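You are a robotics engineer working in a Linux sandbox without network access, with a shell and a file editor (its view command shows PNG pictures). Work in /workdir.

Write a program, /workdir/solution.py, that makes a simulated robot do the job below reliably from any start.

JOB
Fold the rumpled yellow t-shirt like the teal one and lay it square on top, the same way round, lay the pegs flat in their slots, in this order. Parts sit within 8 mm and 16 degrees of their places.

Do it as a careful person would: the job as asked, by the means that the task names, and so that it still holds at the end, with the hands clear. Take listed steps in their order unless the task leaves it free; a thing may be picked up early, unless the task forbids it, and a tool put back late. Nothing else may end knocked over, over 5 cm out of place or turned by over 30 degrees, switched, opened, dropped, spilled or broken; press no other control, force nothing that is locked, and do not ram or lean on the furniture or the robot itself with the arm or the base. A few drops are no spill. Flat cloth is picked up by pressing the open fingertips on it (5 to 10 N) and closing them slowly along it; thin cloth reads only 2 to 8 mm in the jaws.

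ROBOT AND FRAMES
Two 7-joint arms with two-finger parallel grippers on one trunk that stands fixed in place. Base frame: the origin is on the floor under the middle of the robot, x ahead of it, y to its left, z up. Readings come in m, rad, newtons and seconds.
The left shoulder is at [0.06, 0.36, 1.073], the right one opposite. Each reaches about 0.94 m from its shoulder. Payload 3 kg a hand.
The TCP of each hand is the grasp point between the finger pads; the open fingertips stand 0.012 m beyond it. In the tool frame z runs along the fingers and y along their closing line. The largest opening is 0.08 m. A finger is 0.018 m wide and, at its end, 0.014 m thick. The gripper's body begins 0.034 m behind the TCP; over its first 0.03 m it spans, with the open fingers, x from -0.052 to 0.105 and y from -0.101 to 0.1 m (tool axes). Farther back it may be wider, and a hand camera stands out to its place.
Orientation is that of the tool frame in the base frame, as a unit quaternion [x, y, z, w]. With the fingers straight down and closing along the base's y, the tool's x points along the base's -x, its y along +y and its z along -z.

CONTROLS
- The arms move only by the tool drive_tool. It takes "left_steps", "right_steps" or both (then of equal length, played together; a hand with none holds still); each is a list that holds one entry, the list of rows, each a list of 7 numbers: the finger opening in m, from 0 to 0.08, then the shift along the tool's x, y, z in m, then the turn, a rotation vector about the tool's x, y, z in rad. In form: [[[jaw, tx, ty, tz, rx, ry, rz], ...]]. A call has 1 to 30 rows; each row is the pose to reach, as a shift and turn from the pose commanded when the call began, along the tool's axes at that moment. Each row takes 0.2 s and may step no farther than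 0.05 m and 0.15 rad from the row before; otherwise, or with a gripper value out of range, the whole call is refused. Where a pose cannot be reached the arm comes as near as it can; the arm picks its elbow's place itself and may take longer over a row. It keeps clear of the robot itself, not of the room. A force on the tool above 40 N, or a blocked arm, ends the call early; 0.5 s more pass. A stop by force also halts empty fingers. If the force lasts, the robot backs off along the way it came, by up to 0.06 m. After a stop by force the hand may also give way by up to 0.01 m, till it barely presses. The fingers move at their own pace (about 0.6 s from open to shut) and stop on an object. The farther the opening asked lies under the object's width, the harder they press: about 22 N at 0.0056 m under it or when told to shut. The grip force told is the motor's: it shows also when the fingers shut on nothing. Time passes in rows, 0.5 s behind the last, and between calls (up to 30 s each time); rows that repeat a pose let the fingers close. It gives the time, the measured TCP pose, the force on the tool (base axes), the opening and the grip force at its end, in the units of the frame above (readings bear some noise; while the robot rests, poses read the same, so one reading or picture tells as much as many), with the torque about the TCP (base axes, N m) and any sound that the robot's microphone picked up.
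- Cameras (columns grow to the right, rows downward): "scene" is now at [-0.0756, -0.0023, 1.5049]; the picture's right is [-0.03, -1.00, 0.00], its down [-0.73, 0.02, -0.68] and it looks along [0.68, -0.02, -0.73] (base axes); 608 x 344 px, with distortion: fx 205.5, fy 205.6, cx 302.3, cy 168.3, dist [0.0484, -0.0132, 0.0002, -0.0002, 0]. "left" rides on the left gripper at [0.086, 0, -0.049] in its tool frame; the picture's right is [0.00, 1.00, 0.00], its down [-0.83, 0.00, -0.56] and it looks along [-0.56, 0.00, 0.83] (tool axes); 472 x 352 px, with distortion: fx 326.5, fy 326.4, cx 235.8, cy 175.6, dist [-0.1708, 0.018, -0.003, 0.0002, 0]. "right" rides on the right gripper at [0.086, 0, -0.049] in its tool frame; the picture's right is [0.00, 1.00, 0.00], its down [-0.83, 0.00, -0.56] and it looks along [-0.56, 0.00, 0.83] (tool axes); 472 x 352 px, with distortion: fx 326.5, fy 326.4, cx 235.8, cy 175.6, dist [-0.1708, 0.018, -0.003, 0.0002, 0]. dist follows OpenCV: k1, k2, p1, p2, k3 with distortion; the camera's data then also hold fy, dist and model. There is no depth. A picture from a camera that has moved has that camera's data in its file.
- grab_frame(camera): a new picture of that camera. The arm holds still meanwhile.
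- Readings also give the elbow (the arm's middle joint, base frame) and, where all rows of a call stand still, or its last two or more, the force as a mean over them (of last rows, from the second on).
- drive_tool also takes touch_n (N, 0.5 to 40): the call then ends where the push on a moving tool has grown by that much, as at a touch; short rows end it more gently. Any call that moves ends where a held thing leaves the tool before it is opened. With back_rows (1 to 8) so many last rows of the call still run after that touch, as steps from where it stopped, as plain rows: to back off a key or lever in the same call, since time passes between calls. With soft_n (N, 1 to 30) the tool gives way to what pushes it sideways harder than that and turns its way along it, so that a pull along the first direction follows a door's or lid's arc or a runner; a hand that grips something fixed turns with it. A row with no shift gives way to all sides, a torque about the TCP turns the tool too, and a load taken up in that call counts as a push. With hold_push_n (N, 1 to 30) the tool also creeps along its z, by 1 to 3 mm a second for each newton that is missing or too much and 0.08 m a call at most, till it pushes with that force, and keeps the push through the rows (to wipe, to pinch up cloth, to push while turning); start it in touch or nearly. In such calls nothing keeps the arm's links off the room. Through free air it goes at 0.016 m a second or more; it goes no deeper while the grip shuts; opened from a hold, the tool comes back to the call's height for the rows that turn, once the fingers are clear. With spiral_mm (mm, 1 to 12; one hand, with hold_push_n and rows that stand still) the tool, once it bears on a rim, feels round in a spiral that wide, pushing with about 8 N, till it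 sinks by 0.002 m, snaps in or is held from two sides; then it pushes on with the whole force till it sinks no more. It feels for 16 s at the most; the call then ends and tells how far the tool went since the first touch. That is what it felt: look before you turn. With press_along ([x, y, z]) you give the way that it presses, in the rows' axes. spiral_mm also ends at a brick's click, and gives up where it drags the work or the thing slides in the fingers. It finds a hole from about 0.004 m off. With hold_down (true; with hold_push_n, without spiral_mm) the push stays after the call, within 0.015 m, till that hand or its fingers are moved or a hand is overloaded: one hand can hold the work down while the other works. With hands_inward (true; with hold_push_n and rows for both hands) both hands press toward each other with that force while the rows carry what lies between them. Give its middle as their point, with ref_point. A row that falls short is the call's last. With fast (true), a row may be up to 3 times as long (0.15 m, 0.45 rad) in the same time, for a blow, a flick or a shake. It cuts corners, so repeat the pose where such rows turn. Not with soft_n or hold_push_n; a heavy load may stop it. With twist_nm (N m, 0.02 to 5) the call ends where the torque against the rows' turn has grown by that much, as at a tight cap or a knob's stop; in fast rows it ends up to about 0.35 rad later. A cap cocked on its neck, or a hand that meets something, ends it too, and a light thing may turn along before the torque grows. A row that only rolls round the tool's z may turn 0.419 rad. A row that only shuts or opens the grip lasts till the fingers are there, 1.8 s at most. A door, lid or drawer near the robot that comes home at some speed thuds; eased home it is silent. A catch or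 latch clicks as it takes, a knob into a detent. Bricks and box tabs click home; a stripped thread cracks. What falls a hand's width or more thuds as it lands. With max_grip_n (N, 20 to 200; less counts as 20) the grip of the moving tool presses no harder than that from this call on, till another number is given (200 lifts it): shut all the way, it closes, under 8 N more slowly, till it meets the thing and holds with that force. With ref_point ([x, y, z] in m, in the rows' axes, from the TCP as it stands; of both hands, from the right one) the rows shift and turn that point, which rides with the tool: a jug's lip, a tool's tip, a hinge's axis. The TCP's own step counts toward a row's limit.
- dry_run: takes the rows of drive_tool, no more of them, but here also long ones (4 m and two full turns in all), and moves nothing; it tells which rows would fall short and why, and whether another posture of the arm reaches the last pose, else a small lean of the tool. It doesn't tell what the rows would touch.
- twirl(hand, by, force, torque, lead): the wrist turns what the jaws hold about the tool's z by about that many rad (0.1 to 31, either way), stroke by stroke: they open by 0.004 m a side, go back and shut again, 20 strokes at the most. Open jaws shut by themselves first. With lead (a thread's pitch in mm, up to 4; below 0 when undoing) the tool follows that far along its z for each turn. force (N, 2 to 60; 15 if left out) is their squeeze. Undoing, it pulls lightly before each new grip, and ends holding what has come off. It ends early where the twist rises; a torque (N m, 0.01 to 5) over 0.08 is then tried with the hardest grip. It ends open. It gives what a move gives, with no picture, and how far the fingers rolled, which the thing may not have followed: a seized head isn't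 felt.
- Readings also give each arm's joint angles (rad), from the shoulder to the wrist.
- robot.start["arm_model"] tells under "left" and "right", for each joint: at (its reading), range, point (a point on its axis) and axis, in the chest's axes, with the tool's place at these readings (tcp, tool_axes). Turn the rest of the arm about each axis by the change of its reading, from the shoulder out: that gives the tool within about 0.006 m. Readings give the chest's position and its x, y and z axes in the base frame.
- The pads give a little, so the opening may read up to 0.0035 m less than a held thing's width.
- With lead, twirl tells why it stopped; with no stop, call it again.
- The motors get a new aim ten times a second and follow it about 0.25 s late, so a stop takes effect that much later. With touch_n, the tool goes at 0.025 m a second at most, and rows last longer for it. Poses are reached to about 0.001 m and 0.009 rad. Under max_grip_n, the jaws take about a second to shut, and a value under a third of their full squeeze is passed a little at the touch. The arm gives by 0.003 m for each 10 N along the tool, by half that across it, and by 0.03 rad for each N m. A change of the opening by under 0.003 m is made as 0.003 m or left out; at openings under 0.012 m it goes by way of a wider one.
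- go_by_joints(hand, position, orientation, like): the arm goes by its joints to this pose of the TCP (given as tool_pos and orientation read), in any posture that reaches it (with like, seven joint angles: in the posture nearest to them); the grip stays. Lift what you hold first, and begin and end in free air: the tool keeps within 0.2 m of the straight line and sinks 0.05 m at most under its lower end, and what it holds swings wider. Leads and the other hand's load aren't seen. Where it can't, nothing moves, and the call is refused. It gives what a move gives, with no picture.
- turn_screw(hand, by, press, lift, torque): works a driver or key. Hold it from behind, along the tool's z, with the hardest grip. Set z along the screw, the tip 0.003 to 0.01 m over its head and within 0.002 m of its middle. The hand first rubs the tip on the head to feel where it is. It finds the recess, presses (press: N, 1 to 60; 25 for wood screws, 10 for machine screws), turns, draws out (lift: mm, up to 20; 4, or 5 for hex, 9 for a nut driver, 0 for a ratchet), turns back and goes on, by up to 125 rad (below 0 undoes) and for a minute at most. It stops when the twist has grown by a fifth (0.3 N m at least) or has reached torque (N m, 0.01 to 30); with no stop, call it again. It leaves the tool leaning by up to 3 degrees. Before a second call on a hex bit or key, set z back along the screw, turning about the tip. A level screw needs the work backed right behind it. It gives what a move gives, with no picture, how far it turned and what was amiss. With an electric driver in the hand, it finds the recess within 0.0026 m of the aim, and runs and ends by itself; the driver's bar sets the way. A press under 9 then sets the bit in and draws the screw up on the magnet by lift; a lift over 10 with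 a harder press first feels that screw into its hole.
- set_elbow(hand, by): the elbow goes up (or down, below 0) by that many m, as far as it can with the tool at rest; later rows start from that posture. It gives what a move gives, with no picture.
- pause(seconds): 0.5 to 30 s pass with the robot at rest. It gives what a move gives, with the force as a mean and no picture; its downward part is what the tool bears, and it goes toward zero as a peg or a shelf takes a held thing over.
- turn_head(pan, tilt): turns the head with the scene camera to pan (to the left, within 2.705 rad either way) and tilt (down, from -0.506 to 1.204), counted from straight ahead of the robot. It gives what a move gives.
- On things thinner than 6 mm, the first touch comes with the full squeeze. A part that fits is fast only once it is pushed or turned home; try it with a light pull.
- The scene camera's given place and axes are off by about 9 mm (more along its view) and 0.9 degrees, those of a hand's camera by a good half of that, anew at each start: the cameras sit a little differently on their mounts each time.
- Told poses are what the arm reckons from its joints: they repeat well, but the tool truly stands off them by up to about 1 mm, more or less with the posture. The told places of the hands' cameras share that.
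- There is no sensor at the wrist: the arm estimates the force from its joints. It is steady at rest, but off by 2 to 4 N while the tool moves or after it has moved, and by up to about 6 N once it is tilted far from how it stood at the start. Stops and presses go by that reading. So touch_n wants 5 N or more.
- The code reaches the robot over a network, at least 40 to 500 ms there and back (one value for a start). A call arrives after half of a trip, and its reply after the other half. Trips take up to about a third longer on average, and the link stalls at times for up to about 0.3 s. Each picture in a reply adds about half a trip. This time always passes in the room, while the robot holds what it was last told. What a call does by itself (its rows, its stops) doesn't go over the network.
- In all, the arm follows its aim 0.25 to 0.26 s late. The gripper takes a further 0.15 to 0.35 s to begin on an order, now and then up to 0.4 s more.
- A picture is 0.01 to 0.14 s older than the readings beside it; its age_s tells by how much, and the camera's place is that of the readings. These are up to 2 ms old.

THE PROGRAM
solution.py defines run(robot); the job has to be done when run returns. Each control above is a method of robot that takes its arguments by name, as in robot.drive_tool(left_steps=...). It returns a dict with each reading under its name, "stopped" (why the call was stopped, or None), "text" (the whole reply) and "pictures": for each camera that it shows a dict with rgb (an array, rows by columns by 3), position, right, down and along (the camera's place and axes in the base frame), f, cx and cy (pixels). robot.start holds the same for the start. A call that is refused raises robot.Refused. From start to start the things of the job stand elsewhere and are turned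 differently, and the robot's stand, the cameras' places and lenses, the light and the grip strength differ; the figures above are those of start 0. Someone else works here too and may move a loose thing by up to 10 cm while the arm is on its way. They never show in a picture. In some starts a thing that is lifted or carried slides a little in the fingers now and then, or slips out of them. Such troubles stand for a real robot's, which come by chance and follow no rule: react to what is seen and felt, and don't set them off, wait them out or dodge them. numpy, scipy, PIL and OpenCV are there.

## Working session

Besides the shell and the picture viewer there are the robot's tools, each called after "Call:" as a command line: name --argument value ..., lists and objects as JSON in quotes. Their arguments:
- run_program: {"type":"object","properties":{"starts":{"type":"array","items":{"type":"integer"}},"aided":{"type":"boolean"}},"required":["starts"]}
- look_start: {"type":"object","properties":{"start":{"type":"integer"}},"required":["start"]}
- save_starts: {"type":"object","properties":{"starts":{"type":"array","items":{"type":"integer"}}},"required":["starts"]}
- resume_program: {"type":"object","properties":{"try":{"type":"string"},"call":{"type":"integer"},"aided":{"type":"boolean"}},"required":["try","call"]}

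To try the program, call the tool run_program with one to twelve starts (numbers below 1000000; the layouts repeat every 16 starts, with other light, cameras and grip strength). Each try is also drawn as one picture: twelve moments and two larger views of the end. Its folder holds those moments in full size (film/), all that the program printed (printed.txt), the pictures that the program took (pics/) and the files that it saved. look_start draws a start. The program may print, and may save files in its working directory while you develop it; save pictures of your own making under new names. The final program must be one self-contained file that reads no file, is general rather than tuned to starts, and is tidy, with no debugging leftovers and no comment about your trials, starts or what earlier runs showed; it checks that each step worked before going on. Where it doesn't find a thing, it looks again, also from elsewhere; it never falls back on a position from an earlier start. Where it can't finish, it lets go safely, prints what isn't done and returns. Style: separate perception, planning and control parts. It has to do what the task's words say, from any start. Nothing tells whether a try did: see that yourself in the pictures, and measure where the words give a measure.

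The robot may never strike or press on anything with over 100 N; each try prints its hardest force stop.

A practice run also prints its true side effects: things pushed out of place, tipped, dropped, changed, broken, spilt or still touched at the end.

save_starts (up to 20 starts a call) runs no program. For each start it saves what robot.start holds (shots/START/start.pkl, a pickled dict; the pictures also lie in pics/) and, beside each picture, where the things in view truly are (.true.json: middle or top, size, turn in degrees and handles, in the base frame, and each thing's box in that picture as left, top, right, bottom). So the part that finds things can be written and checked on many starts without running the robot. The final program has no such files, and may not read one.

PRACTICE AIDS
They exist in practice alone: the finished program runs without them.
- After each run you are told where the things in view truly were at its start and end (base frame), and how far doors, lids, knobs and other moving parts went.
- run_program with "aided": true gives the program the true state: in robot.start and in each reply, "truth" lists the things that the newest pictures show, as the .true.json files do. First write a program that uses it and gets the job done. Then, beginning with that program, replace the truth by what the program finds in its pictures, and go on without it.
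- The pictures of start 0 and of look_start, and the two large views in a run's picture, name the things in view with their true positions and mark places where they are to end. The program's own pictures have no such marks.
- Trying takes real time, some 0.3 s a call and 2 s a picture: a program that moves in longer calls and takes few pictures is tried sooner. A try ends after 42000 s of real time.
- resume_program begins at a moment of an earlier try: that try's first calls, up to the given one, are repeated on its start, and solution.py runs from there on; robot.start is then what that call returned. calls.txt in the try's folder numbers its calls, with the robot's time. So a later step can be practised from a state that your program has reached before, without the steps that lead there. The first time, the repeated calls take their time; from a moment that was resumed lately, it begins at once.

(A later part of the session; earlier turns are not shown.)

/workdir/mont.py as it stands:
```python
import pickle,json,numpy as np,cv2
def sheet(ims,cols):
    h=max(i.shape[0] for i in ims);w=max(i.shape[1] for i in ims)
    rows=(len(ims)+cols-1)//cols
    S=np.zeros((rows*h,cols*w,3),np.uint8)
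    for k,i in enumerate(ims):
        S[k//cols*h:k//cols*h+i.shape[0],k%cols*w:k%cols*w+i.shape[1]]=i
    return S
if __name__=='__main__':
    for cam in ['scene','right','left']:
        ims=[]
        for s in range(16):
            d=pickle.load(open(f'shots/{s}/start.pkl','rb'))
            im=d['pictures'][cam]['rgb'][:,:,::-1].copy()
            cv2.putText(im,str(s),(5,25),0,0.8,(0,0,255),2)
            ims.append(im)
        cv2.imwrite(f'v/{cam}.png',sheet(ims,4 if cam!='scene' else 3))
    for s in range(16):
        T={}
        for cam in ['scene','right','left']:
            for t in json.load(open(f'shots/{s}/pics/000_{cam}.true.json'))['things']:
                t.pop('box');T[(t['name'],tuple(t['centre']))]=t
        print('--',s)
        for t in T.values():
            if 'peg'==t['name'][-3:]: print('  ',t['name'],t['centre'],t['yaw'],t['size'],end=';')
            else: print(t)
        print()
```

Call:
run_program --starts '[0,1,2,3,4,5,6,7,8,9,10,11]' --aided true

```text
start 0: the program ran to its end; ended at 45 s after 19 calls; force stops 0; side effects: line tee is still touched; picture: runs/007_start0/film.png
truly, at the start (base frame, m): yellow t-shirt middle [0.821, -0.126, 0.772], its own corners (two of the hem, then the upper outer ends) [[0.742, -0.13, 0.741], [0.814, -0.122, 0.741], [0.87, -0.224, 0.741], [0.766, -0.049, 0.741]], the middle of its top edge [0.905, -0.148, 0.745], 21% lying open; peg holder middle [0.862, 0.3, 0.753], turned -92.0 degrees; red peg middle [0.747, 0.37, 0.754], turned -8.0 degrees; red peg middle [0.745, 0.304, 0.754], turned -178.0 degrees; red peg middle [0.742, 0.238, 0.754], turned 3.0 degrees; red peg middle [0.643, 0.348, 0.754], turned 167.0 degrees; red peg middle [0.64, 0.268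, 0.754], turned -16.0 degrees; cork mat middle [0.757, 0.304, 0.743], turned -92.0 degrees
truly, at the end (base frame, m): yellow t-shirt middle [0.649, -0.06, 0.736], its own corners (two of the hem, then the upper outer ends) [[0.425, 0.082, 0.775], [0.503, -0.183, 0.614], [0.713, -0.209, 0.741], [0.734, 0.09, 0.741]], the middle of its top edge [0.843, -0.069, 0.742], 80% lying open; peg holder middle [0.862, 0.3, 0.753], turned -92.0 degrees; red peg middle [0.745, 0.304, 0.754], turned -178.0 degrees; red peg middle [0.742, 0.238, 0.754], turned 3.0 degrees; red peg middle [0.64, 0.268, 0.754], turned -16.0 degrees; cork mat middle [0.757, 0.304, 0.743], turned -92.0 degrees

start 1: the program ran to its end; ended at 50 s after 19 calls; force stops 1, the hardest at 40 N; side effects: none; picture: runs/007_start1/film.png
truly, at the start (base frame, m): yellow t-shirt middle [0.821, -0.126, 0.772], its own corners (two of the hem, then the upper outer ends) [[0.742, -0.13, 0.741], [0.814, -0.122, 0.741], [0.87, -0.225, 0.741], [0.766, -0.049, 0.741]], the middle of its top edge [0.905, -0.149, 0.745], 21% lying open; peg holder middle [0.864, 0.285, 0.753], turned -90.0 degrees; red peg middle [0.748, 0.352, 0.754], turned -6.0 degrees; red peg middle [0.747, 0.286, 0.754], turned -176.0 degrees; red peg middle [0.747, 0.22, 0.754], turned 5.0 degrees; red peg middle [0.645, 0.327, 0.754], turned 169.0 degrees; red peg middle [0.644, 0.247, 0.754], turned -14.0 degrees
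truly, at the end (base frame, m): yellow t-shirt middle [0.761, -0.06, 0.747], its own corners (two of the hem, then the upper outer ends) [[0.558, 0.094, 0.746], [0.57, -0.223, 0.753], [0.861, -0.291, 0.741], [0.872, 0.158, 0.753]], the middle of its top edge [0.77, -0.058, 0.744], 73% lying open; peg holder middle [0.864, 0.285, 0.753], turned -90.0 degrees; red peg middle [0.747, 0.286, 0.754], turned -176.0 degrees; red peg middle [0.747, 0.22, 0.754], turned 5.0 degrees; red peg middle [0.644, 0.247, 0.754], turned -14.0 degrees; cork mat middle [0.759, 0.286, 0.743], turned -90.0 degrees

start 2: the program ran to its end; ended at 37 s after 19 calls; force stops 0; side effects: line tee is still touched; picture: runs/007_start2/film.png
truly, at the start (base frame, m): yellow t-shirt middle [0.821, -0.126, 0.772], its own corners (two of the hem, then the upper outer ends) [[0.742, -0.13, 0.741], [0.814, -0.122, 0.741], [0.87, -0.224, 0.741], [0.766, -0.049, 0.741]], the middle of its top edge [0.905, -0.148, 0.745], 21% lying open; peg holder middle [0.863, 0.295, 0.753], turned -90.0 degrees; red peg middle [0.746, 0.361, 0.754], turned -6.0 degrees; red peg middle [0.746, 0.295, 0.754], turned -176.0 degrees; red peg middle [0.746, 0.229, 0.754], turned 5.0 degrees; red peg middle [0.643, 0.335, 0.754], turned 169.0 degrees; red peg middle [0.643, 0.255, 0.754], turned -14.0 degrees; cork mat middle [0.758, 0.295, 0.743], turned -90.0 degrees
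truly, at the end (base frame, m): yellow t-shirt middle [0.653, -0.052, 0.737], its own corners (two of the hem, then the upper outer ends) [[0.426, 0.086, 0.771], [0.497, -0.188, 0.623], [0.734, -0.209, 0.741], [0.763, 0.122, 0.741]], the middle of its top edge [0.848, -0.056, 0.742], 84% lying open; peg holder middle [0.863, 0.295, 0.753], turned -90.0 degrees; red peg middle [0.746, 0.295, 0.754], turned -176.0 degrees; red peg middle [0.746, 0.229, 0.754], turned 5.0 degrees; red peg middle [0.643, 0.255, 0.754], turned -14.0 degrees; cork mat middle [0.758, 0.295, 0.743], turned -90.0 degrees

start 3: the program ran to its end; ended at 60 s after 19 calls; force stops 0; side effects: line tee is still touched; picture: runs/007_start3/film.png
truly, at the start (base frame, m): yellow t-shirt middle [0.821, -0.126, 0.772], its own corners (two of the hem, then the upper outer ends) [[0.742, -0.13, 0.741], [0.814, -0.122, 0.741], [0.87, -0.225, 0.741], [0.766, -0.049, 0.741]], the middle of its top edge [0.905, -0.149, 0.745], 21% lying open; peg holder middle [0.863, 0.295, 0.753], turned -90.0 degrees; red peg middle [0.746, 0.361, 0.754], turned -6.0 degrees; red peg middle [0.746, 0.295, 0.754], turned -176.0 degrees; red peg middle [0.746, 0.229, 0.754], turned 5.0 degrees; red peg middle [0.643, 0.335, 0.754], turned 169.0 degrees; red peg middle [0.643, 0.255, 0.754], turned -14.0 degrees; cork mat middle [0.758, 0.295, 0.743], turned -90.0 degrees
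truly, at the end (base frame, m): yellow t-shirt middle [0.652, -0.062, 0.737], its own corners (two of the hem, then the upper outer ends) [[0.429, 0.079, 0.774], [0.503, -0.184, 0.619], [0.723, -0.21, 0.741], [0.723, 0.09, 0.741]], the middle of its top edge [0.848, -0.072, 0.742], 83% lying open; peg holder middle [0.863, 0.295, 0.753], turned -90.0 degrees; red peg middle [0.746, 0.295, 0.754], turned -176.0 degrees; red peg middle [0.746, 0.229, 0.754], turned 5.0 degrees; red peg middle [0.643, 0.255, 0.754], turned -14.0 degrees; cork mat middle [0.758, 0.295, 0.743], turned -90.0 degrees

start 4: the program ran to its end; ended at 48 s after 19 calls; force stops 0; side effects: none; picture: runs/007_start4/film.png
truly, at the start (base frame, m): yellow t-shirt middle [0.821, -0.126, 0.772], its own corners (two of the hem, then the upper outer ends) [[0.742, -0.13, 0.741], [0.814, -0.122, 0.741], [0.87, -0.225, 0.741], [0.766, -0.049, 0.741]], the middle of its top edge [0.905, -0.149, 0.745], 21% lying open; peg holder middle [0.863, 0.295, 0.753], turned -90.0 degrees; red peg middle [0.746, 0.361, 0.754], turned -6.0 degrees; red peg middle [0.746, 0.295, 0.754], turned -176.0 degrees; red peg middle [0.746, 0.229, 0.754], turned 5.0 degrees; red peg middle [0.643, 0.335, 0.754], turned 169.0 degrees; red peg middle [0.643, 0.255, 0.754], turned -14.0 degrees
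truly, at the end (base frame, m): yellow t-shirt middle [0.852, -0.044, 0.765], its own corners (two of the hem, then the upper outer ends) [[0.796, 0.074, 0.772], [0.923, -0.172, 0.764], [0.874, -0.21, 0.755], [0.762, 0.054, 0.741]], the middle of its top edge [0.859, -0.004, 0.742], 22% lying open; peg holder middle [0.863, 0.295, 0.753], turned -90.0 degrees; red peg middle [0.746, 0.295, 0.754], turned -176.0 degrees; red peg middle [0.746, 0.229, 0.754], turned 5.0 degrees; red peg middle [0.643, 0.335, 0.754], turned 169.0 degrees; red peg middle [0.643, 0.255, 0.754], turned -14.0 degrees

start 5: the program ran to its end; ended at 50 s after 19 calls; force stops 1, the hardest at 40 N; side effects: none; picture: runs/007_start5/film.png
truly, at the start (base frame, m): yellow t-shirt middle [0.821, -0.126, 0.772], its own corners (two of the hem, then the upper outer ends) [[0.742, -0.13, 0.741], [0.814, -0.122, 0.741], [0.87, -0.224, 0.741], [0.766, -0.049, 0.741]], the middle of its top edge [0.905, -0.148, 0.745], 21% lying open; peg holder middle [0.863, 0.29, 0.753], turned -90.0 degrees; red peg middle [0.746, 0.356, 0.754], turned -6.0 degrees; red peg middle [0.746, 0.29, 0.754], turned -176.0 degrees; red peg middle [0.746, 0.224, 0.754], turned 5.0 degrees; red peg middle [0.643, 0.33, 0.754], turned 169.0 degrees; red peg middle [0.643, 0.25, 0.754], turned -14.0 degrees
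truly, at the end (base frame, m): yellow t-shirt middle [0.762, -0.062, 0.747], its own corners (two of the hem, then the upper outer ends) [[0.558, 0.085, 0.747], [0.568, -0.219, 0.752], [0.864, -0.284, 0.752], [0.859, 0.165, 0.741]], the middle of its top edge [0.766, -0.059, 0.742], 73% lying open; peg holder middle [0.863, 0.29, 0.753], turned -90.0 degrees; red peg middle [0.746, 0.29, 0.754], turned -176.0 degrees; red peg middle [0.746, 0.224, 0.754], turned 5.0 degrees; red peg middle [0.643, 0.33, 0.754], turned 169.0 degrees; red peg middle [0.643, 0.25, 0.754], turned -14.0 degrees

start 6: the program ran to its end; ended at 49 s after 19 calls; force stops 0; side effects: line tee is still touched; picture: runs/007_start6/film.png
truly, at the start (base frame, m): yellow t-shirt middle [0.821, -0.126, 0.772], its own corners (two of the hem, then the upper outer ends) [[0.742, -0.13, 0.741], [0.814, -0.122, 0.741], [0.87, -0.224, 0.741], [0.766, -0.049, 0.741]], the middle of its top edge [0.905, -0.148, 0.745], 21% lying open; peg holder middle [0.861, 0.264, 0.753], turned -92.0 degrees; red peg middle [0.746, 0.333, 0.754], turned -8.0 degrees; red peg middle [0.745, 0.267, 0.754], turned -178.0 degrees; red peg middle [0.743, 0.201, 0.754], turned 3.0 degrees; red peg middle [0.643, 0.31, 0.754], turned 167.0 degrees; red peg middle [0.64, 0.23, 0.754], turned -16.0 degrees
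truly, at the end (base frame, m): yellow t-shirt middle [0.878, 0.019, 0.973], its own corners (two of the hem, then the upper outer ends) [[0.846, 0.02, 1.179], [0.815, 0.028, 0.992], [0.947, -0.004, 0.769], [0.849, 0.071, 0.883]], the middle of its top edge [0.828, 0.068, 0.814], 10% lying open; peg holder middle [0.861, 0.264, 0.753], turned -92.0 degrees; red peg middle [0.746, 0.333, 0.754], turned -8.0 degrees; red peg middle [0.745, 0.267, 0.754], turned -178.0 degrees; red peg middle [0.743, 0.201, 0.754], turned 3.0 degrees; red peg middle [0.643, 0.31, 0.754], turned 167.0 degrees; red peg middle [0.64, 0.23, 0.754], turned -16.0 degrees

start 7: the program ran to its end; ended at 51 s after 19 calls; force stops 0; side effects: line tee is still touched; picture: runs/007_start7/film.png
truly, at the start (base frame, m): yellow t-shirt middle [0.821, -0.126, 0.772], its own corners (two of the hem, then the upper outer ends) [[0.742, -0.13, 0.741], [0.814, -0.122, 0.741], [0.87, -0.225, 0.741], [0.766, -0.049, 0.741]], the middle of its top edge [0.905, -0.149, 0.745], 21% lying open; peg holder middle [0.863, 0.295, 0.753], turned -90.0 degrees; red peg middle [0.746, 0.361, 0.754], turned -6.0 degrees; red peg middle [0.746, 0.295, 0.754], turned -176.0 degrees; red peg middle [0.746, 0.229, 0.754], turned 5.0 degrees; red peg middle [0.643, 0.335, 0.754], turned 169.0 degrees; red peg middle [0.643, 0.255, 0.754], turned -14.0 degrees; cork mat middle [0.758, 0.295, 0.743], turned -90.0 degrees
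truly, at the end (base frame, m): yellow t-shirt middle [0.857, 0.02, 0.953], its own corners (two of the hem, then the upper outer ends) [[0.821, 0.011, 1.204], [0.822, -0.062, 0.99], [0.849, -0.044, 0.75], [0.858, 0.077, 0.859]], the middle of its top edge [0.876, 0.027, 0.783], 9% lying open; peg holder middle [0.863, 0.295, 0.753], turned -90.0 degrees; red peg middle [0.746, 0.295, 0.754], turned -176.0 degrees; red peg middle [0.746, 0.229, 0.754], turned 5.0 degrees; red peg middle [0.643, 0.255, 0.754], turned -14.0 degrees

start 8: the program ran to its end; ended at 45 s after 19 calls; force stops 0; side effects: line tee is still touched; picture: runs/007_start8/film.png
truly, at the start (base frame, m): yellow t-shirt middle [0.821, -0.126, 0.772], its own corners (two of the hem, then the upper outer ends) [[0.742, -0.13, 0.741], [0.814, -0.122, 0.741], [0.87, -0.224, 0.741], [0.766, -0.049, 0.741]], the middle of its top edge [0.905, -0.148, 0.745], 21% lying open; peg holder middle [0.863, 0.295, 0.753], turned -90.0 degrees; red peg middle [0.746, 0.361, 0.754], turned -6.0 degrees; red peg middle [0.746, 0.295, 0.754], turned -176.0 degrees; red peg middle [0.746, 0.229, 0.754], turned 5.0 degrees; red peg middle [0.643, 0.335, 0.754], turned 169.0 degrees; red peg middle [0.643, 0.255, 0.754], turned -14.0 degrees
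truly, at the end (base frame, m): yellow t-shirt middle [0.86, 0.021, 0.957], its own corners (two of the hem, then the upper outer ends) [[0.817, 0.018, 1.204], [0.775, 0.021, 0.993], [0.836, -0.026, 0.754], [0.857, 0.098, 0.875]], the middle of its top edge [0.792, 0.033, 0.793], 10% lying open; peg holder middle [0.863, 0.295, 0.753], turned -90.0 degrees; red peg middle [0.746, 0.229, 0.754], turned 5.0 degrees; red peg middle [0.643, 0.335, 0.754], turned 169.0 degrees; red peg middle [0.643, 0.255, 0.754], turned -14.0 degrees; folded red t-shirt middle [0.761, -0.5, 0.756], turned -104.0 degrees

start 9: the program ran to its end; ended at 60 s after 19 calls; force stops 0; side effects: line tee is still touched; picture: runs/007_start9/film.png
truly, at the start (base frame, m): yellow t-shirt middle [0.821, -0.126, 0.772], its own corners (two of the hem, then the upper outer ends) [[0.742, -0.13, 0.741], [0.814, -0.122, 0.741], [0.87, -0.224, 0.741], [0.766, -0.049, 0.741]], the middle of its top edge [0.905, -0.148, 0.745], 21% lying open; peg holder middle [0.857, 0.293, 0.753], turned -96.0 degrees; red peg middle [0.748, 0.371, 0.754], turned -12.0 degrees; red peg middle [0.74, 0.305, 0.754], turned 178.0 degrees; red peg middle [0.733, 0.239, 0.754], turned -1.0 degrees; red peg middle [0.642, 0.356, 0.754], turned 163.0 degrees; red peg middle [0.634, 0.276, 0.754], turned -20.0 degrees
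truly, at the end (base frame, m): yellow t-shirt middle [0.859, 0.018, 0.943], its own corners (two of the hem, then the upper outer ends) [[0.811, 0.037, 1.195], [0.818, 0.072, 0.977], [0.855, -0.035, 0.742], [0.872, 0.072, 0.857]], the middle of its top edge [0.874, 0.001, 0.776], 9% lying open; peg holder middle [0.857, 0.293, 0.753], turned -96.0 degrees; red peg middle [0.733, 0.239, 0.754], turned -1.0 degrees; red peg middle [0.642, 0.356, 0.754], turned 163.0 degrees; red peg middle [0.634, 0.276, 0.754], turned -20.0 degrees

start 10: the program ran to its end; ended at 52 s after 19 calls; force stops 0; side effects: none; picture: runs/007_start10/film.png
truly, at the start (base frame, m): yellow t-shirt middle [0.821, -0.126, 0.772], its own corners (two of the hem, then the upper outer ends) [[0.742, -0.13, 0.741], [0.814, -0.122, 0.741], [0.87, -0.224, 0.741], [0.766, -0.049, 0.741]], the middle of its top edge [0.905, -0.148, 0.745], 21% lying open; peg holder middle [0.861, 0.27, 0.753], turned -95.0 degrees; red peg middle [0.751, 0.347, 0.754], turned -11.0 degrees; red peg middle [0.745, 0.281, 0.754], turned 179.0 degrees; red peg middle [0.739, 0.215, 0.754], turned 0.0 degrees; red peg middle [0.646, 0.331, 0.754], turned 164.0 degrees; red peg middle [0.638, 0.251, 0.754], turned -19.0 degrees; cork mat middle [0.757, 0.28, 0.743], turned -95.0 degrees
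truly, at the end (base frame, m): yellow t-shirt middle [0.868, -0.199, 0.765], its own corners (two of the hem, then the upper outer ends) [[0.868, -0.304, 0.743], [0.871, -0.274, 0.768], [0.907, -0.293, 0.741], [0.778, -0.151, 0.743]], the middle of its top edge [0.929, -0.211, 0.743], 20% lying open; peg holder middle [0.861, 0.27, 0.753], turned -95.0 degrees; red peg middle [0.739, 0.215, 0.754], turned 0.0 degrees; red peg middle [0.646, 0.331, 0.754], turned 164.0 degrees; red peg middle [0.638, 0.251, 0.754], turned -19.0 degrees

start 11: the program ran to its end; ended at 63 s after 19 calls; force stops 0; side effects: line tee is still touched; picture: runs/007_start11/film.png
truly, at the start (base frame, m): yellow t-shirt middle [0.821, -0.126, 0.772], its own corners (two of the hem, then the upper outer ends) [[0.742, -0.13, 0.741], [0.814, -0.122, 0.741], [0.87, -0.225, 0.741], [0.766, -0.049, 0.741]], the middle of its top edge [0.905, -0.149, 0.745], 21% lying open; peg holder middle [0.863, 0.304, 0.753], turned -96.0 degrees; red peg middle [0.754, 0.382, 0.754], turned -12.0 degrees; red peg middle [0.747, 0.317, 0.754], turned 178.0 degrees; red peg middle [0.739, 0.251, 0.754], turned -1.0 degrees; red peg middle [0.649, 0.368, 0.754], turned 163.0 degrees; red peg middle [0.64, 0.289, 0.754], turned -20.0 degrees; cork mat middle [0.759, 0.316, 0.743], turned -96.0 degrees
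truly, at the end (base frame, m): yellow t-shirt middle [0.858, 0.02, 0.946], its own corners (two of the hem, then the upper outer ends) [[0.81, 0.028, 1.187], [0.828, 0.071, 0.975], [0.841, -0.038, 0.745], [0.9, 0.091, 0.867]], the middle of its top edge [0.846, 0.024, 0.781], 10% lying open; peg holder middle [0.863, 0.304, 0.753], turned -96.0 degrees; red peg middle [0.739, 0.251, 0.754], turned -1.0 degrees; red peg middle [0.649, 0.368, 0.754], turned 163.0 degrees; red peg middle [0.64, 0.289, 0.754], turned -20.0 degrees; folded red t-shirt middle [0.759, -0.458, 0.756], turned -78.0 degrees; folded teal t-shirt middle [0.761, -0.467, 0.777], turned -75.0 degrees; white laundry board middle [0.757, -0.465, 0.743], turned -77.0 degrees
```

```bash
cd /workdir; for s in 0 1 4 6 10; do echo == $s; grep -v truth runs/007_start$s/log.txt | cut -c1-230; done; for d in runs/007*; do echo $d $(head -1 $d/log.txt) $(tail -1 $d/log.txt); done; python3 show.py 7 top 1
```

```text
== 0
14:43:02
[2.9] 11 rows 8s   | l [ 0.7  -0.    0.92] err 0mm 0deg F[-0.6, 0.2, 0.3] o0.0353 | r [ 0.82  -0.241  0.92 ] err 1mm 0deg F[0.6, 0.1, -0.3] o0.035
[4.9] 6 rows 43s   | l [ 0.76  -0.041  0.759] err 2mm 0deg F[0.6, -0.5, 4.1] o0.0355 | r [ 0.871 -0.223  0.758] err 1mm 0deg F[0.6, -0.3, 1.8] o0.035
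[7.2] 2 rows 128s  {'hold_push_n': 7} | l [ 0.76  -0.042  0.759] err 1mm 0deg F[-1.0, -1.5, 6.9] o0.0029 | r [ 0.873 -0.221  0.757] err 3mm 1deg F[0.5, 0.3, 5.5] o0.0034
[12.0] 16 rows 165s   | l [0.482 0.153 1.148] err 3mm 0deg F[0.5, -1.1, 0.9] o0.0026 | r [ 0.483 -0.272  1.148] err 4mm 0deg F[0.0, 0.2, -1.2] o0.0031
[16.8] 14 rows 115s   | l [0.858 0.15  0.798] err 3mm 0deg F[-1.8, -0.1, 1.7] o0.0026 | r [ 0.857 -0.272  0.799] err 3mm 0deg F[0.6, 1.1, -0.3] o0.0031
[19.2] 1 rows 44s   | l [0.858 0.15  0.798] err 1mm 0deg F[-1.1, 0.2, 1.9] o0.0396 | r [ 0.857 -0.272  0.799] err 0mm 0deg F[0.8, 0.9, 0.1] o0.0403
[23.4] 13 rows 11s   | l [0.551 0.3   1.05 ] err 1mm 0deg F[-0.7, -0.9, 0.6] o0.0396 | r [ 0.52  -0.102  1.179] err 2mm 0deg F[-1.6, -0.5, -0.9] o0.0403
[27.8] 12 rows 29s   | l [0.561 0.096 0.755] err 2mm 0deg F[-2.0, 0.0, 1.0] o0.0348 | r [ 0.566 -0.22   0.755] err 2mm 0deg F[-0.9, -0.6, -1.3] o0.0353
[29.8] 2 rows 54s  {'hold_push_n': 7} | l [0.561 0.095 0.753] err 2mm 0deg F[-5.0, 1.1, 8.9] o0.0019 | r [ 0.566 -0.219  0.752] err 3mm 0deg F[-3.4, -1.5, 8.5] o0.0019
[33.5] 13 rows 86s   | l [0.699 0.086 1.268] err 3mm 0deg F[-0.5, -0.7, -0.2] o0.0019 | r [ 0.699 -0.201  1.267] err 3mm 0deg F[0.1, 0.7, -1.1] o0.0019
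[39.0] 21 rows 114s   | l [0.42  0.085 0.775] err 0mm 0deg F[0.6, -0.9, 1.3] o0.0019 | r [ 0.419 -0.201  0.775] err 2mm 0deg F[-0.1, 0.4, -0.8] o0.0019
[40.9] 1 rows 37s   | r [ 0.419 -0.201  0.775] err 1mm 0deg F[0.0, 0.3, -0.7] o0.0398
[43.9] 11 rows 69s   | r [ 0.56 -0.17  1.15] err 1mm 0deg F[-0.4, -0.4, -1.0] o0.0398
14:58:53
== 1
14:42:15
[3.5] 10 rows 8s   | l [0.699 0.001 0.92 ] err 1mm 0deg F[-0.3, 0.0, -1.3] o0.035 | r [ 0.82  -0.239  0.921] err 2mm 0deg F[2.5, 0.7, 0.7] o0.0347
[6.4] 6 rows 90s   | l [ 0.759 -0.041  0.758] err 1mm 0deg F[-1.3, 0.8, 0.1] o0.035 | r [ 0.871 -0.224  0.757] err 1mm 0deg F[3.5, 1.2, 2.9] o0.0347
[14.1] 4 rows 387s  {'hold_push_n': 7} | l [ 0.761 -0.043  0.757] err 3mm 0deg F[-1.8, 1.1, 6.7] o0.0032 | r [ 0.874 -0.223  0.756] err 3mm 0deg F[2.0, -0.3, 8.4] o0.0032
[18.2] 16 rows 129s   | l [0.48  0.154 1.147] err 3mm 0deg F[-1.5, -0.5, 0.1] o0.0032 | r [ 0.48  -0.274  1.147] err 3mm 0deg F[2.3, 1.9, -0.1] o0.0032
[23.1] 14 rows 123s   | l [0.859 0.15  0.798] err 3mm 1deg F[0.2, 0.9, -2.0] o0.0032 | r [ 0.859 -0.27   0.8  ] err 1mm 0deg F[0.9, 0.2, 1.8] o0.0032
[25.4] 1 rows 39s   | l [0.859 0.15  0.797] err 1mm 0deg F[0.4, 1.1, -1.5] o0.0399 | r [ 0.859 -0.27   0.799] err 1mm 0deg F[1.7, 0.5, 2.1] o0.0403
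[28.9] 13 rows 9s   | l [0.549 0.3   1.05 ] err 1mm 0deg F[0.7, 0.5, 0.2] o0.0399 | r [ 0.52 -0.1   1.18] err 1mm 0deg F[1.8, -1.1, 1.4] o0.0403
[32.6] 12 rows 17s   | l [0.557 0.094 0.754] err 3mm 0deg F[0.6, 1.2, -0.2] o0.035 | r [ 0.567 -0.225  0.755] err 2mm 0deg F[2.5, 0.6, 2.8] o0.035
[34.4] 4 rows 34s stopped in row 3 (left hand): the force on the tool passed its limit at 40 N (the readings are from after the stop); the commanded pose is now the measured one {'hold_push_n': 7} | l [0.558 0.094 0.752] err 2mm 0
[37.9] 13 rows 40s   | l [0.698 0.088 1.271] err 2mm 0deg F[0.6, 0.6, -1.2] o0.0 | r [ 0.701 -0.2    1.27 ] err 1mm 0deg F[0.7, 0.3, 1.0] o0.0003
[43.6] 21 rows 14s   | l [0.422 0.088 0.774] err 2mm 0deg F[-1.0, 1.2, -1.7] o0.0 | r [ 0.421 -0.2    0.774] err 1mm 1deg F[2.3, 0.2, 1.6] o0.0003
[45.5] 1 rows 4s   | r [ 0.421 -0.2    0.774] err 0mm 0deg F[2.1, 1.4, 1.5] o0.0403
[48.6] 11 rows 8s   | r [ 0.561 -0.169  1.149] err 2mm 1deg F[0.3, -0.7, -0.1] o0.0403
14:57:38
== 4
14:43:01
[3.7] 11 rows 11s   | l [0.7   0.001 0.92 ] err 1mm 0deg F[0.3, -1.2, 0.3] o0.0347 | r [ 0.82  -0.238  0.92 ] err 2mm 0deg F[0.5, 0.4, -0.8] o0.0355
[6.5] 6 rows 92s   | l [ 0.759 -0.041  0.758] err 1mm 0deg F[0.1, -0.8, 3.4] o0.0347 | r [ 0.872 -0.223  0.758] err 1mm 0deg F[0.6, 0.2, 2.3] o0.0355
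[8.7] 2 rows 116s  {'hold_push_n': 7} | l [ 0.76  -0.042  0.757] err 2mm 0deg F[-2.4, 0.1, 7.5] o0.0025 | r [ 0.874 -0.222  0.758] err 2mm 1deg F[2.2, 0.8, 7.0] o0.0022
[13.4] 16 rows 155s   | l [0.48  0.154 1.147] err 3mm 0deg F[-0.9, 0.2, -0.3] o0.0025 | r [ 0.483 -0.276  1.148] err 4mm 0deg F[1.3, -0.1, -0.8] o0.0022
[17.4] 14 rows 103s   | l [0.858 0.148 0.798] err 3mm 1deg F[-1.7, -1.7, -0.7] o0.0025 | r [ 0.859 -0.269  0.8  ] err 2mm 0deg F[0.1, 0.2, 0.0] o0.0022
[19.0] 1 rows 41s   | l [0.859 0.148 0.798] err 1mm 0deg F[-0.7, -1.8, -0.8] o0.0396 | r [ 0.859 -0.269  0.799] err 0mm 0deg F[1.5, 2.0, -0.8] o0.0401
[22.6] 13 rows 25s   | l [0.551 0.301 1.05 ] err 1mm 0deg F[-0.1, -0.2, 0.0] o0.0396 | r [ 0.521 -0.101  1.181] err 2mm 0deg F[1.0, 0.9, 0.1] o0.0401
[26.2] 12 rows 19s   | l [0.561 0.03  0.755] err 2mm 0deg F[1.1, 1.5, 6.1] o0.0346 | r [ 0.565 -0.221  0.754] err 2mm 0deg F[0.0, 0.3, -2.0] o0.0351
[32.2] 2 rows 144s  {'hold_push_n': 7} | l [0.561 0.029 0.755] err 1mm 0deg F[-0.9, 0.0, 8.4] o0.0054 | r [ 0.564 -0.221  0.753] err 2mm 0deg F[-0.8, 3.4, 5.8] o0.0016
[36.4] 13 rows 93s   | l [0.699 0.018 1.267] err 3mm 0deg F[0.4, 0.8, 0.0] o0.0052 | r [ 0.701 -0.199  1.267] err 3mm 0deg F[2.4, 3.6, -1.1] o0.0016
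[39.1] 21 rows 45s   | l [0.838 0.019 1.226] err 615mm 36deg F[-0.2, -0.4, 0.0] o0.005 | r [ 0.86  -0.2    1.221] err 627mm 40deg F[0.7, 1.7, -0.7] o0.0016
[40.8] 1 rows 30s stopped in row 1 (left hand): the held thing left the tool; the commanded pose is now the measured one  | r [ 0.86 -0.2   1.22] err 0mm 0deg F[0.9, 1.9, -0.4] o0.0398
[47.2] 23 rows 49s   | r [ 0.56  -0.171  1.15 ] err 1mm 0deg F[-0.2, 2.1, 1.0] o0.0398
14:58:53
== 6
14:42:14
[3.8] 12 rows 9s   | l [ 0.7   -0.001  0.92 ] err 1mm 0deg F[-0.7, -0.6, -0.8] o0.0355 | r [ 0.819 -0.239  0.92 ] err 2mm 0deg F[-0.4, -0.1, 2.4] o0.0346
[5.8] 7 rows 44s   | l [ 0.76  -0.041  0.757] err 3mm 0deg F[-1.7, 0.0, 5.0] o0.0355 | r [ 0.872 -0.222  0.758] err 4mm 0deg F[-3.0, 0.0, 5.8] o0.0346
[11.5] 1 rows 299s   | l [ 0.76  -0.041  0.757] err 0mm 0deg F[-1.2, -0.5, 5.2] o0.0026 | r [ 0.873 -0.222  0.758] err 0mm 0deg F[-1.4, -0.2, 4.7] o0.0031
[15.5] 16 rows 125s   | l [0.479 0.155 1.147] err 3mm 0deg F[-0.8, -1.1, 0.1] o0.0026 | r [ 0.482 -0.274  1.15 ] err 2mm 1deg F[-0.5, -1.6, 0.4] o0.0029
[19.9] 14 rows 119s   | l [0.862 0.15  0.802] err 3mm 0deg F[-1.1, -0.4, -0.8] o0.0026 | r [ 0.86  -0.272  0.801] err 2mm 0deg F[-1.0, 0.3, 1.6] o0.0029
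[22.2] 1 rows 47s   | l [0.861 0.15  0.801] err 2mm 0deg F[-0.3, -0.4, -0.3] o0.0396 | r [ 0.86  -0.272  0.799] err 1mm 0deg F[-1.0, -0.3, 1.2] o0.0401
[25.4] 13 rows 10s   | l [0.549 0.3   1.049] err 1mm 1deg F[0.4, -1.7, 1.0] o0.0396 | r [ 0.518 -0.103  1.18 ] err 4mm 0deg F[-1.4, -1.0, 1.8] o0.0401
[29.1] 13 rows 31s   | l [0.563 0.038 0.754] err 2mm 0deg F[-2.7, -0.8, 8.7] o0.0346 | r [ 0.561 -0.212  0.752] err 1mm 0deg F[1.7, -0.4, 3.0] o0.035
[34.7] 1 rows 122s   | l [0.563 0.037 0.754] err 1mm 0deg F[-1.2, -0.3, 6.9] o0.006 | r [ 0.561 -0.212  0.752] err 0mm 0deg F[-0.6, 0.0, 3.8] o0.0017
[38.5] 13 rows 88s   | l [0.702 0.02  1.261] err 9mm 1deg F[-0.5, -1.1, -0.2] o0.0031 | r [ 0.702 -0.199  1.269] err 2mm 0deg F[0.2, 0.8, 0.3] o0.0017
[40.6] 21 rows 41s   | l [0.847 0.02  1.222] err 618mm 38deg F[-0.1, -0.7, -1.3] o0.0029 | r [ 0.86  -0.2    1.221] err 627mm 40deg F[1.6, 0.3, 2.4] o0.0017
[42.3] 1 rows 31s   | r [ 0.86  -0.2    1.221] err 1mm 0deg F[0.9, -0.3, 2.5] o0.0396
[48.1] 23 rows 95s   | r [ 0.56 -0.17  1.15] err 1mm 0deg F[-0.5, -2.5, 2.1] o0.0396
15:00:17
== 10
14:42:12
[3.5] 10 rows 10s   | l [0.7   0.002 0.92 ] err 2mm 0deg F[-0.8, 0.6, -0.2] o0.035 | r [ 0.82  -0.239  0.921] err 2mm 0deg F[-0.8, -1.9, -0.6] o0.0353
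[5.8] 7 rows 44s   | l [ 0.759 -0.042  0.758] err 4mm 1deg F[-1.6, -0.7, 5.1] o0.035 | r [ 0.871 -0.221  0.757] err 3mm 0deg F[-0.3, -0.4, 4.2] o0.0353
[8.5] 1 rows 159s   | l [ 0.759 -0.043  0.758] err 1mm 0deg F[-0.1, -2.4, 4.9] o0.0023 | r [ 0.872 -0.221  0.757] err 0mm 0deg F[-1.3, 0.3, 6.4] o0.0027
[13.4] 16 rows 174s   | l [0.482 0.154 1.147] err 4mm 0deg F[0.1, -1.2, -1.5] o0.0023 | r [ 0.482 -0.276  1.148] err 3mm 0deg F[-0.1, 0.8, -0.1] o0.0027
[18.6] 14 rows 118s   | l [0.86  0.151 0.801] err 2mm 0deg F[-1.3, -1.3, -0.6] o0.0023 | r [ 0.858 -0.271  0.799] err 2mm 0deg F[-0.6, 0.3, 1.2] o0.0027
[20.9] 1 rows 50s   | l [0.86  0.151 0.802] err 0mm 0deg F[-1.3, -1.2, -0.5] o0.0403 | r [ 0.858 -0.271  0.799] err 0mm 0deg F[-0.4, 0.1, 1.2] o0.0395
[24.4] 13 rows 10s   | l [0.549 0.3   1.047] err 3mm 0deg F[0.2, -0.7, -1.0] o0.0403 | r [ 0.522 -0.102  1.182] err 3mm 0deg F[-1.3, 1.1, -1.5] o0.0395
[28.8] 13 rows 21s   | l [0.562 0.009 0.755] err 2mm 0deg F[-1.4, -1.1, 0.1] o0.0353 | r [ 0.581 -0.241  0.755] err 2mm 0deg F[0.2, 0.4, 2.3] o0.0346
[31.4] 1 rows 58s   | l [0.562 0.009 0.755] err 0mm 0deg F[-1.4, -1.2, 0.0] o0.0 | r [ 0.581 -0.241  0.755] err 0mm 0deg F[0.1, 0.5, 2.3] o0.0015
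[35.6] 13 rows 96s   | l [0.7   0.022 1.27 ] err 1mm 0deg F[-0.5, -1.2, -0.3] o0.0 | r [ 0.701 -0.201  1.27 ] err 1mm 0deg F[-0.8, 1.0, -0.8] o0.0011
[41.3] 21 rows 89s   | l [0.848 0.022 1.222] err 619mm 8deg F[-2.3, -1.9, 0.3] o0.0 | r [ 0.86 -0.2   1.22] err 626mm 10deg F[0.5, -0.9, 0.9] o0.0011
[43.5] 1 rows 37s   | r [ 0.86 -0.2   1.22] err 0mm 0deg F[0.5, -0.8, 1.4] o0.0403
[50.1] 21 rows 47s   | r [ 0.417 -0.248  0.911] err 289mm 55deg F[0.0, -0.6, 1.7] o0.0403
14:58:06
runs/007_start0 14:43:02 14:58:53
runs/007_start1 14:42:15 14:57:38
runs/007_start10 14:42:12 14:58:06
runs/007_start11 14:42:14 15:04:02
runs/007_start2 14:42:15 14:56:05
runs/007_start3 14:42:59 15:03:42
runs/007_start4 14:43:01 14:58:53
runs/007_start5 14:43:03 14:59:10
runs/007_start6 14:42:14 15:00:17
runs/007_start7 14:42:15 14:59:43
runs/007_start8 14:43:00 14:58:11
runs/007_start9 14:43:00 15:04:11
```

View /workdir/v/a.png

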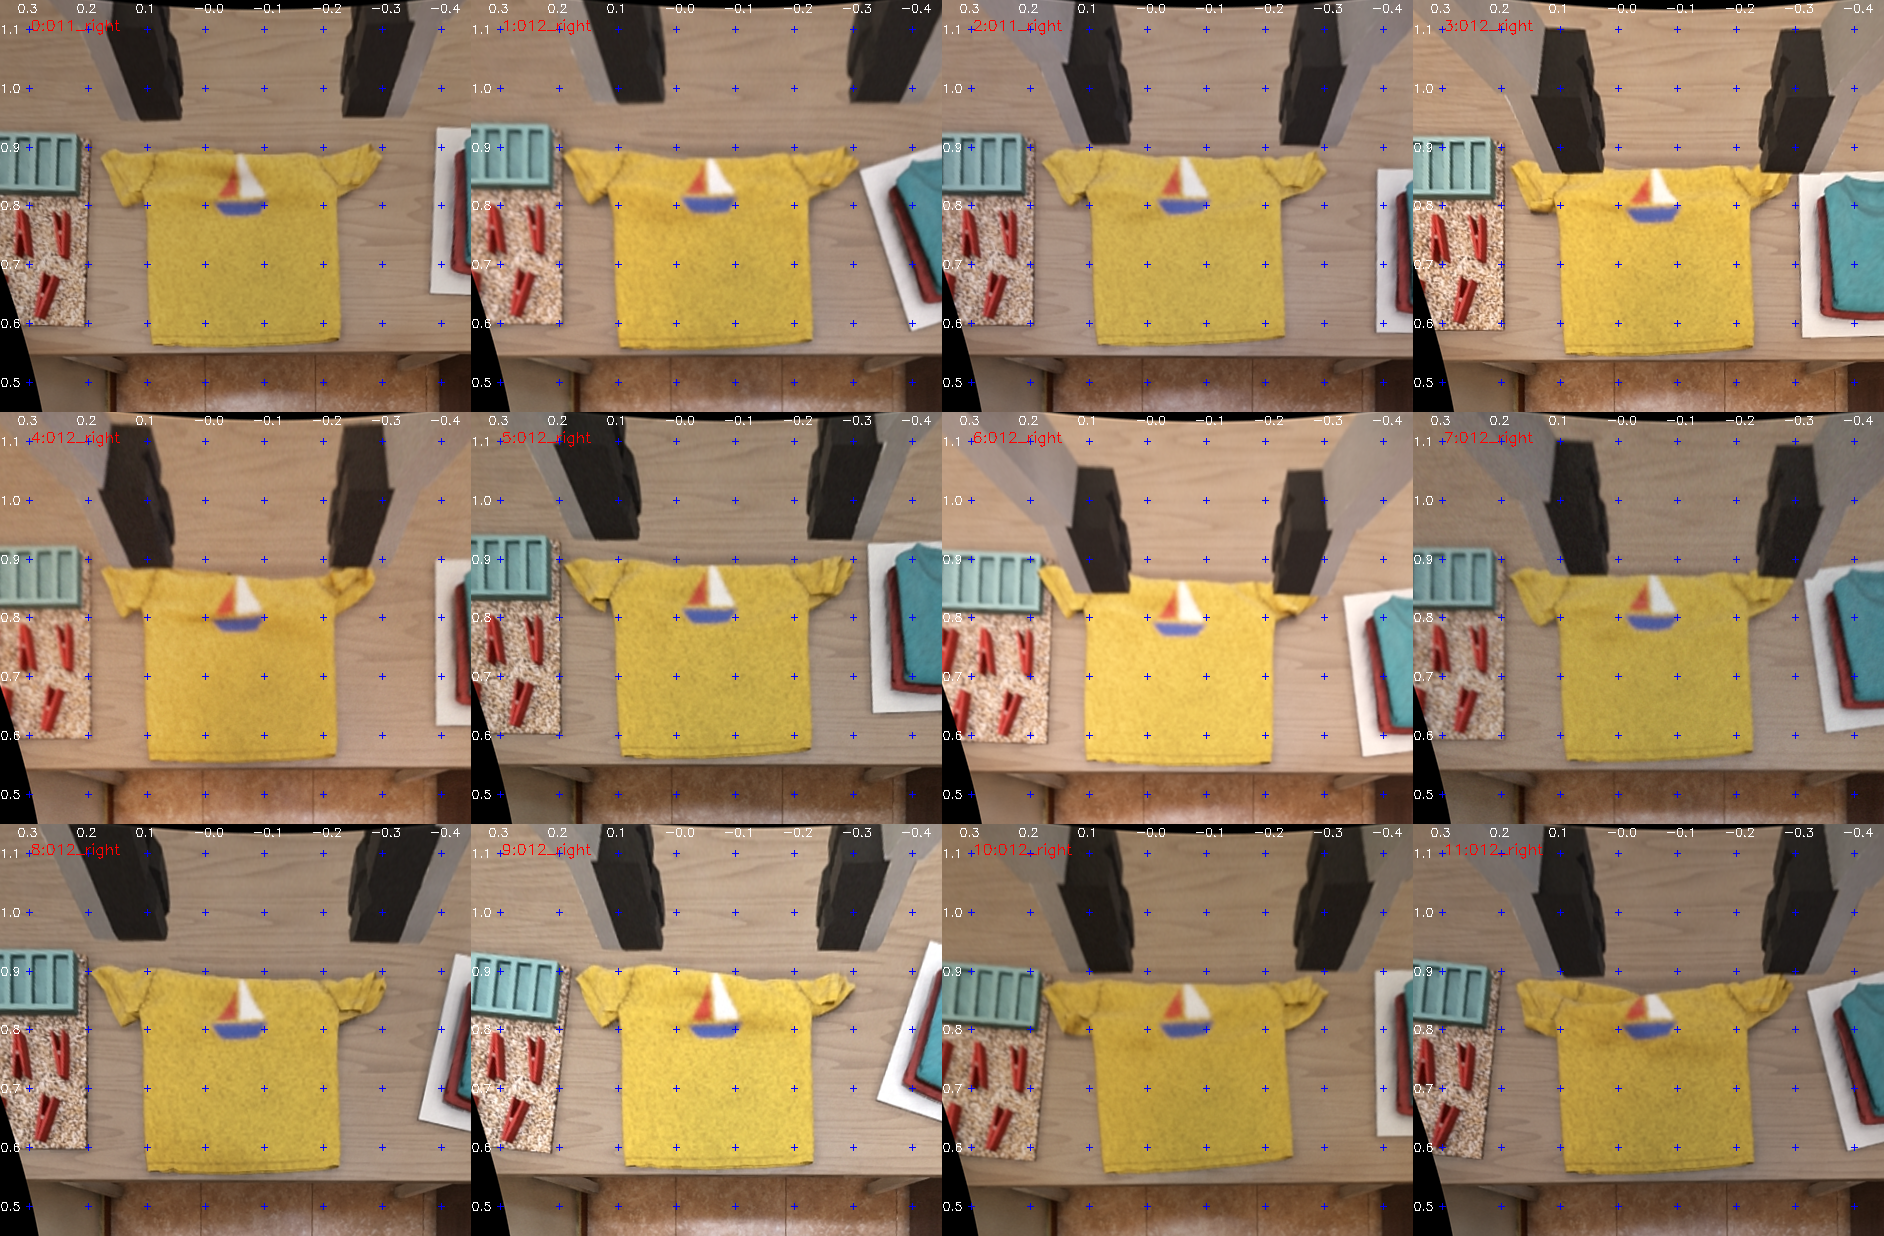

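```bash
cd /workdir; python3 show.py 7 raw 2 0,2,3,4,6,7,8,9; cp v/a.png v/b.png; python3 show.py 7 top 3,4 0,2,3 6; for s in 0 2 3 4 6 7 8 9 11; do echo == $s; grep truth runs/007_start$s/log.txt | sed -n '3,4p' | sed 's/.*own_corners//'; done;  for s in 7 8 9 11; do grep -v truth runs/007_start$s/log.txt | sed -n '10,11p' | cut -c1-200; done
```

```text
== 0
': [[0.702, 0.083, 1.268], [0.704, -0.195, 1.269], [0.646, -0.21, 0.921], [0.68, 0.101, 0.918]], 'lies_open': 0.16, 'neck': [0.717, -0.062, 0.841]}
': [[0.424, 0.082, 0.775], [0.425, -0.195, 0.776], [0.719, -0.21, 0.741], [0.734, 0.09, 0.741]], 'lies_open': 0.88, 'neck': [0.845, -0.067, 0.742]}
== 2
': [[0.703, 0.086, 1.266], [0.707, -0.195, 1.271], [0.689, -0.203, 0.912], [0.716, 0.112, 0.921]], 'lies_open': 0.2, 'neck': [0.748, -0.052, 0.845]}
': [[0.425, 0.086, 0.771], [0.428, -0.191, 0.775], [0.737, -0.21, 0.741], [0.763, 0.122, 0.741]], 'lies_open': 0.89, 'neck': [0.848, -0.055, 0.742]}
== 3
': [[0.707, 0.08, 1.271], [0.707, -0.196, 1.27], [0.689, -0.196, 0.915], [0.676, 0.101, 0.919]], 'lies_open': 0.18, 'neck': [0.741, -0.06, 0.839]}
': [[0.429, 0.079, 0.774], [0.426, -0.194, 0.776], [0.728, -0.21, 0.741], [0.722, 0.09, 0.741]], 'lies_open': 0.88, 'neck': [0.849, -0.07, 0.742]}
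== 4
': [[0.674, -0.003, 1.239], [0.708, -0.193, 1.268], [0.663, -0.217, 0.942], [0.659, 0.041, 0.902]], 'lies_open': 0.17, 'neck': [0.728, -0.074, 0.835]}
': [[0.822, -0.005, 1.199], [0.865, -0.193, 1.224], [0.822, -0.237, 0.904], [0.793, 0.046, 0.863]], 'lies_open': 0.15, 'neck': [0.853, -0.075, 0.796]}
== 6
': [[0.691, 0.008, 1.226], [0.708, -0.193, 1.27], [0.658, -0.202, 0.916], [0.677, 0.045, 0.909]], 'lies_open': 0.16, 'neck': [0.702, -0.057, 0.845]}
': [[0.847, 0.012, 1.184], [0.865, -0.195, 1.224], [0.831, -0.215, 0.871], [0.827, 0.05, 0.885]], 'lies_open': 0.15, 'neck': [0.842, -0.033, 0.815]}
== 7
': [[0.681, 0.01, 1.247], [0.707, -0.194, 1.268], [0.651, -0.197, 0.92], [0.673, 0.075, 0.899]], 'lies_open': 0.17, 'neck': [0.725, -0.078, 0.834]}
': [[0.832, 0.007, 1.21], [0.866, -0.195, 1.223], [0.803, -0.216, 0.879], [0.783, 0.069, 0.87]], 'lies_open': 0.15, 'neck': [0.848, -0.071, 0.797]}
== 8
': [[0.676, 0.008, 1.241], [0.708, -0.2, 1.257], [0.681, -0.227, 0.899], [0.678, 0.096, 0.906]], 'lies_open': 0.17, 'neck': [0.714, -0.063, 0.827]}
': [[0.83, 0.004, 1.198], [0.871, -0.2, 1.215], [0.821, -0.238, 0.866], [0.797, 0.095, 0.881]], 'lies_open': 0.15, 'neck': [0.823, -0.055, 0.797]}
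== 9
': [[0.665, 0.009, 1.24], [0.707, -0.198, 1.261], [0.674, -0.245, 0.903], [0.68, 0.07, 0.898]], 'lies_open': 0.19, 'neck': [0.724, -0.076, 0.827]}
': [[0.813, 0.014, 1.197], [0.869, -0.2, 1.217], [0.86, -0.253, 0.861], [0.854, 0.086, 0.862]], 'lies_open': 0.19, 'neck': [0.859, -0.071, 0.788]}
== 11
': [[0.666, 0.028, 1.227], [0.695, 0.077, 1.018], [0.679, -0.049, 0.788], [0.754, 0.09, 0.907]], 'lies_open': 0.11, 'neck': [0.696, 0.02, 0.822]}
': [[0.812, 0.027, 1.185], [0.833, 0.074, 0.974], [0.865, -0.03, 0.743], [0.916, 0.094, 0.869]], 'lies_open': 0.11, 'neck': [0.867, 0.027, 0.78]}
[34.0] 3 rows 178s   | l [0.566 0.02  0.755] err 0mm 0deg F[3.3, 0.7, 6.4] o0.0041 | r [ 0.576 -0.228  0.752] err 0mm 0deg F[-0.7, 0.6, 3.4] o0.002
[38.9] 13 rows 111s   | l [0.702 0.02  1.266] err 4mm 0deg F[2.6, -0.2, -0.4] o0.0041 | r [ 0.701 -0.2    1.269] err 2mm 0deg F[0.9, 1.8, 1.0] o0.0012
[28.4] 2 rows 57s  {'hold_push_n': 7} | l [0.559 0.028 0.755] err 3mm 0deg F[-0.9, 2.8, 7.2] o0.0022 | r [ 0.562 -0.223  0.756] err 2mm 0deg F[-3.8, -1.1, 6.3] o0.001
[32.5] 13 rows 97s   | l [0.701 0.02  1.266] err 5mm 0deg F[-0.3, 1.2, 1.8] o0.0022 | r [ 0.701 -0.2    1.267] err 3mm 0deg F[0.2, 0.5, -1.2] o0.001
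[43.1] 4 rows 144s  {'hold_push_n': 7} | l [0.557 0.028 0.755] err 4mm 0deg F[-5.0, 1.8, 6.9] o0.0038 | r [ 0.562 -0.224  0.755] err 4mm 0deg F[-2.7, -0.2, 5.8] o0.0018
[46.7] 13 rows 56s   | l [0.7   0.02  1.267] err 3mm 0deg F[-1.4, -0.6, -1.5] o0.0035 | r [ 0.701 -0.198  1.268] err 3mm 0deg F[0.7, 0.2, 0.1] o0.0018
[46.3] 3 rows 199s   | l [0.56  0.022 0.757] err 0mm 0deg F[0.1, -1.2, 4.3] o0.0035 | r [ 0.567 -0.227  0.755] err 1mm 0deg F[0.9, -0.2, 2.5] o0.0
[50.1] 13 rows 61s   | l [0.701 0.02  1.268] err 2mm 0deg F[-0.6, -1.1, -0.1] o0.0032 | r [ 0.703 -0.199  1.269] err 3mm 0deg F[0.2, -0.8, -0.3] o0.0
```

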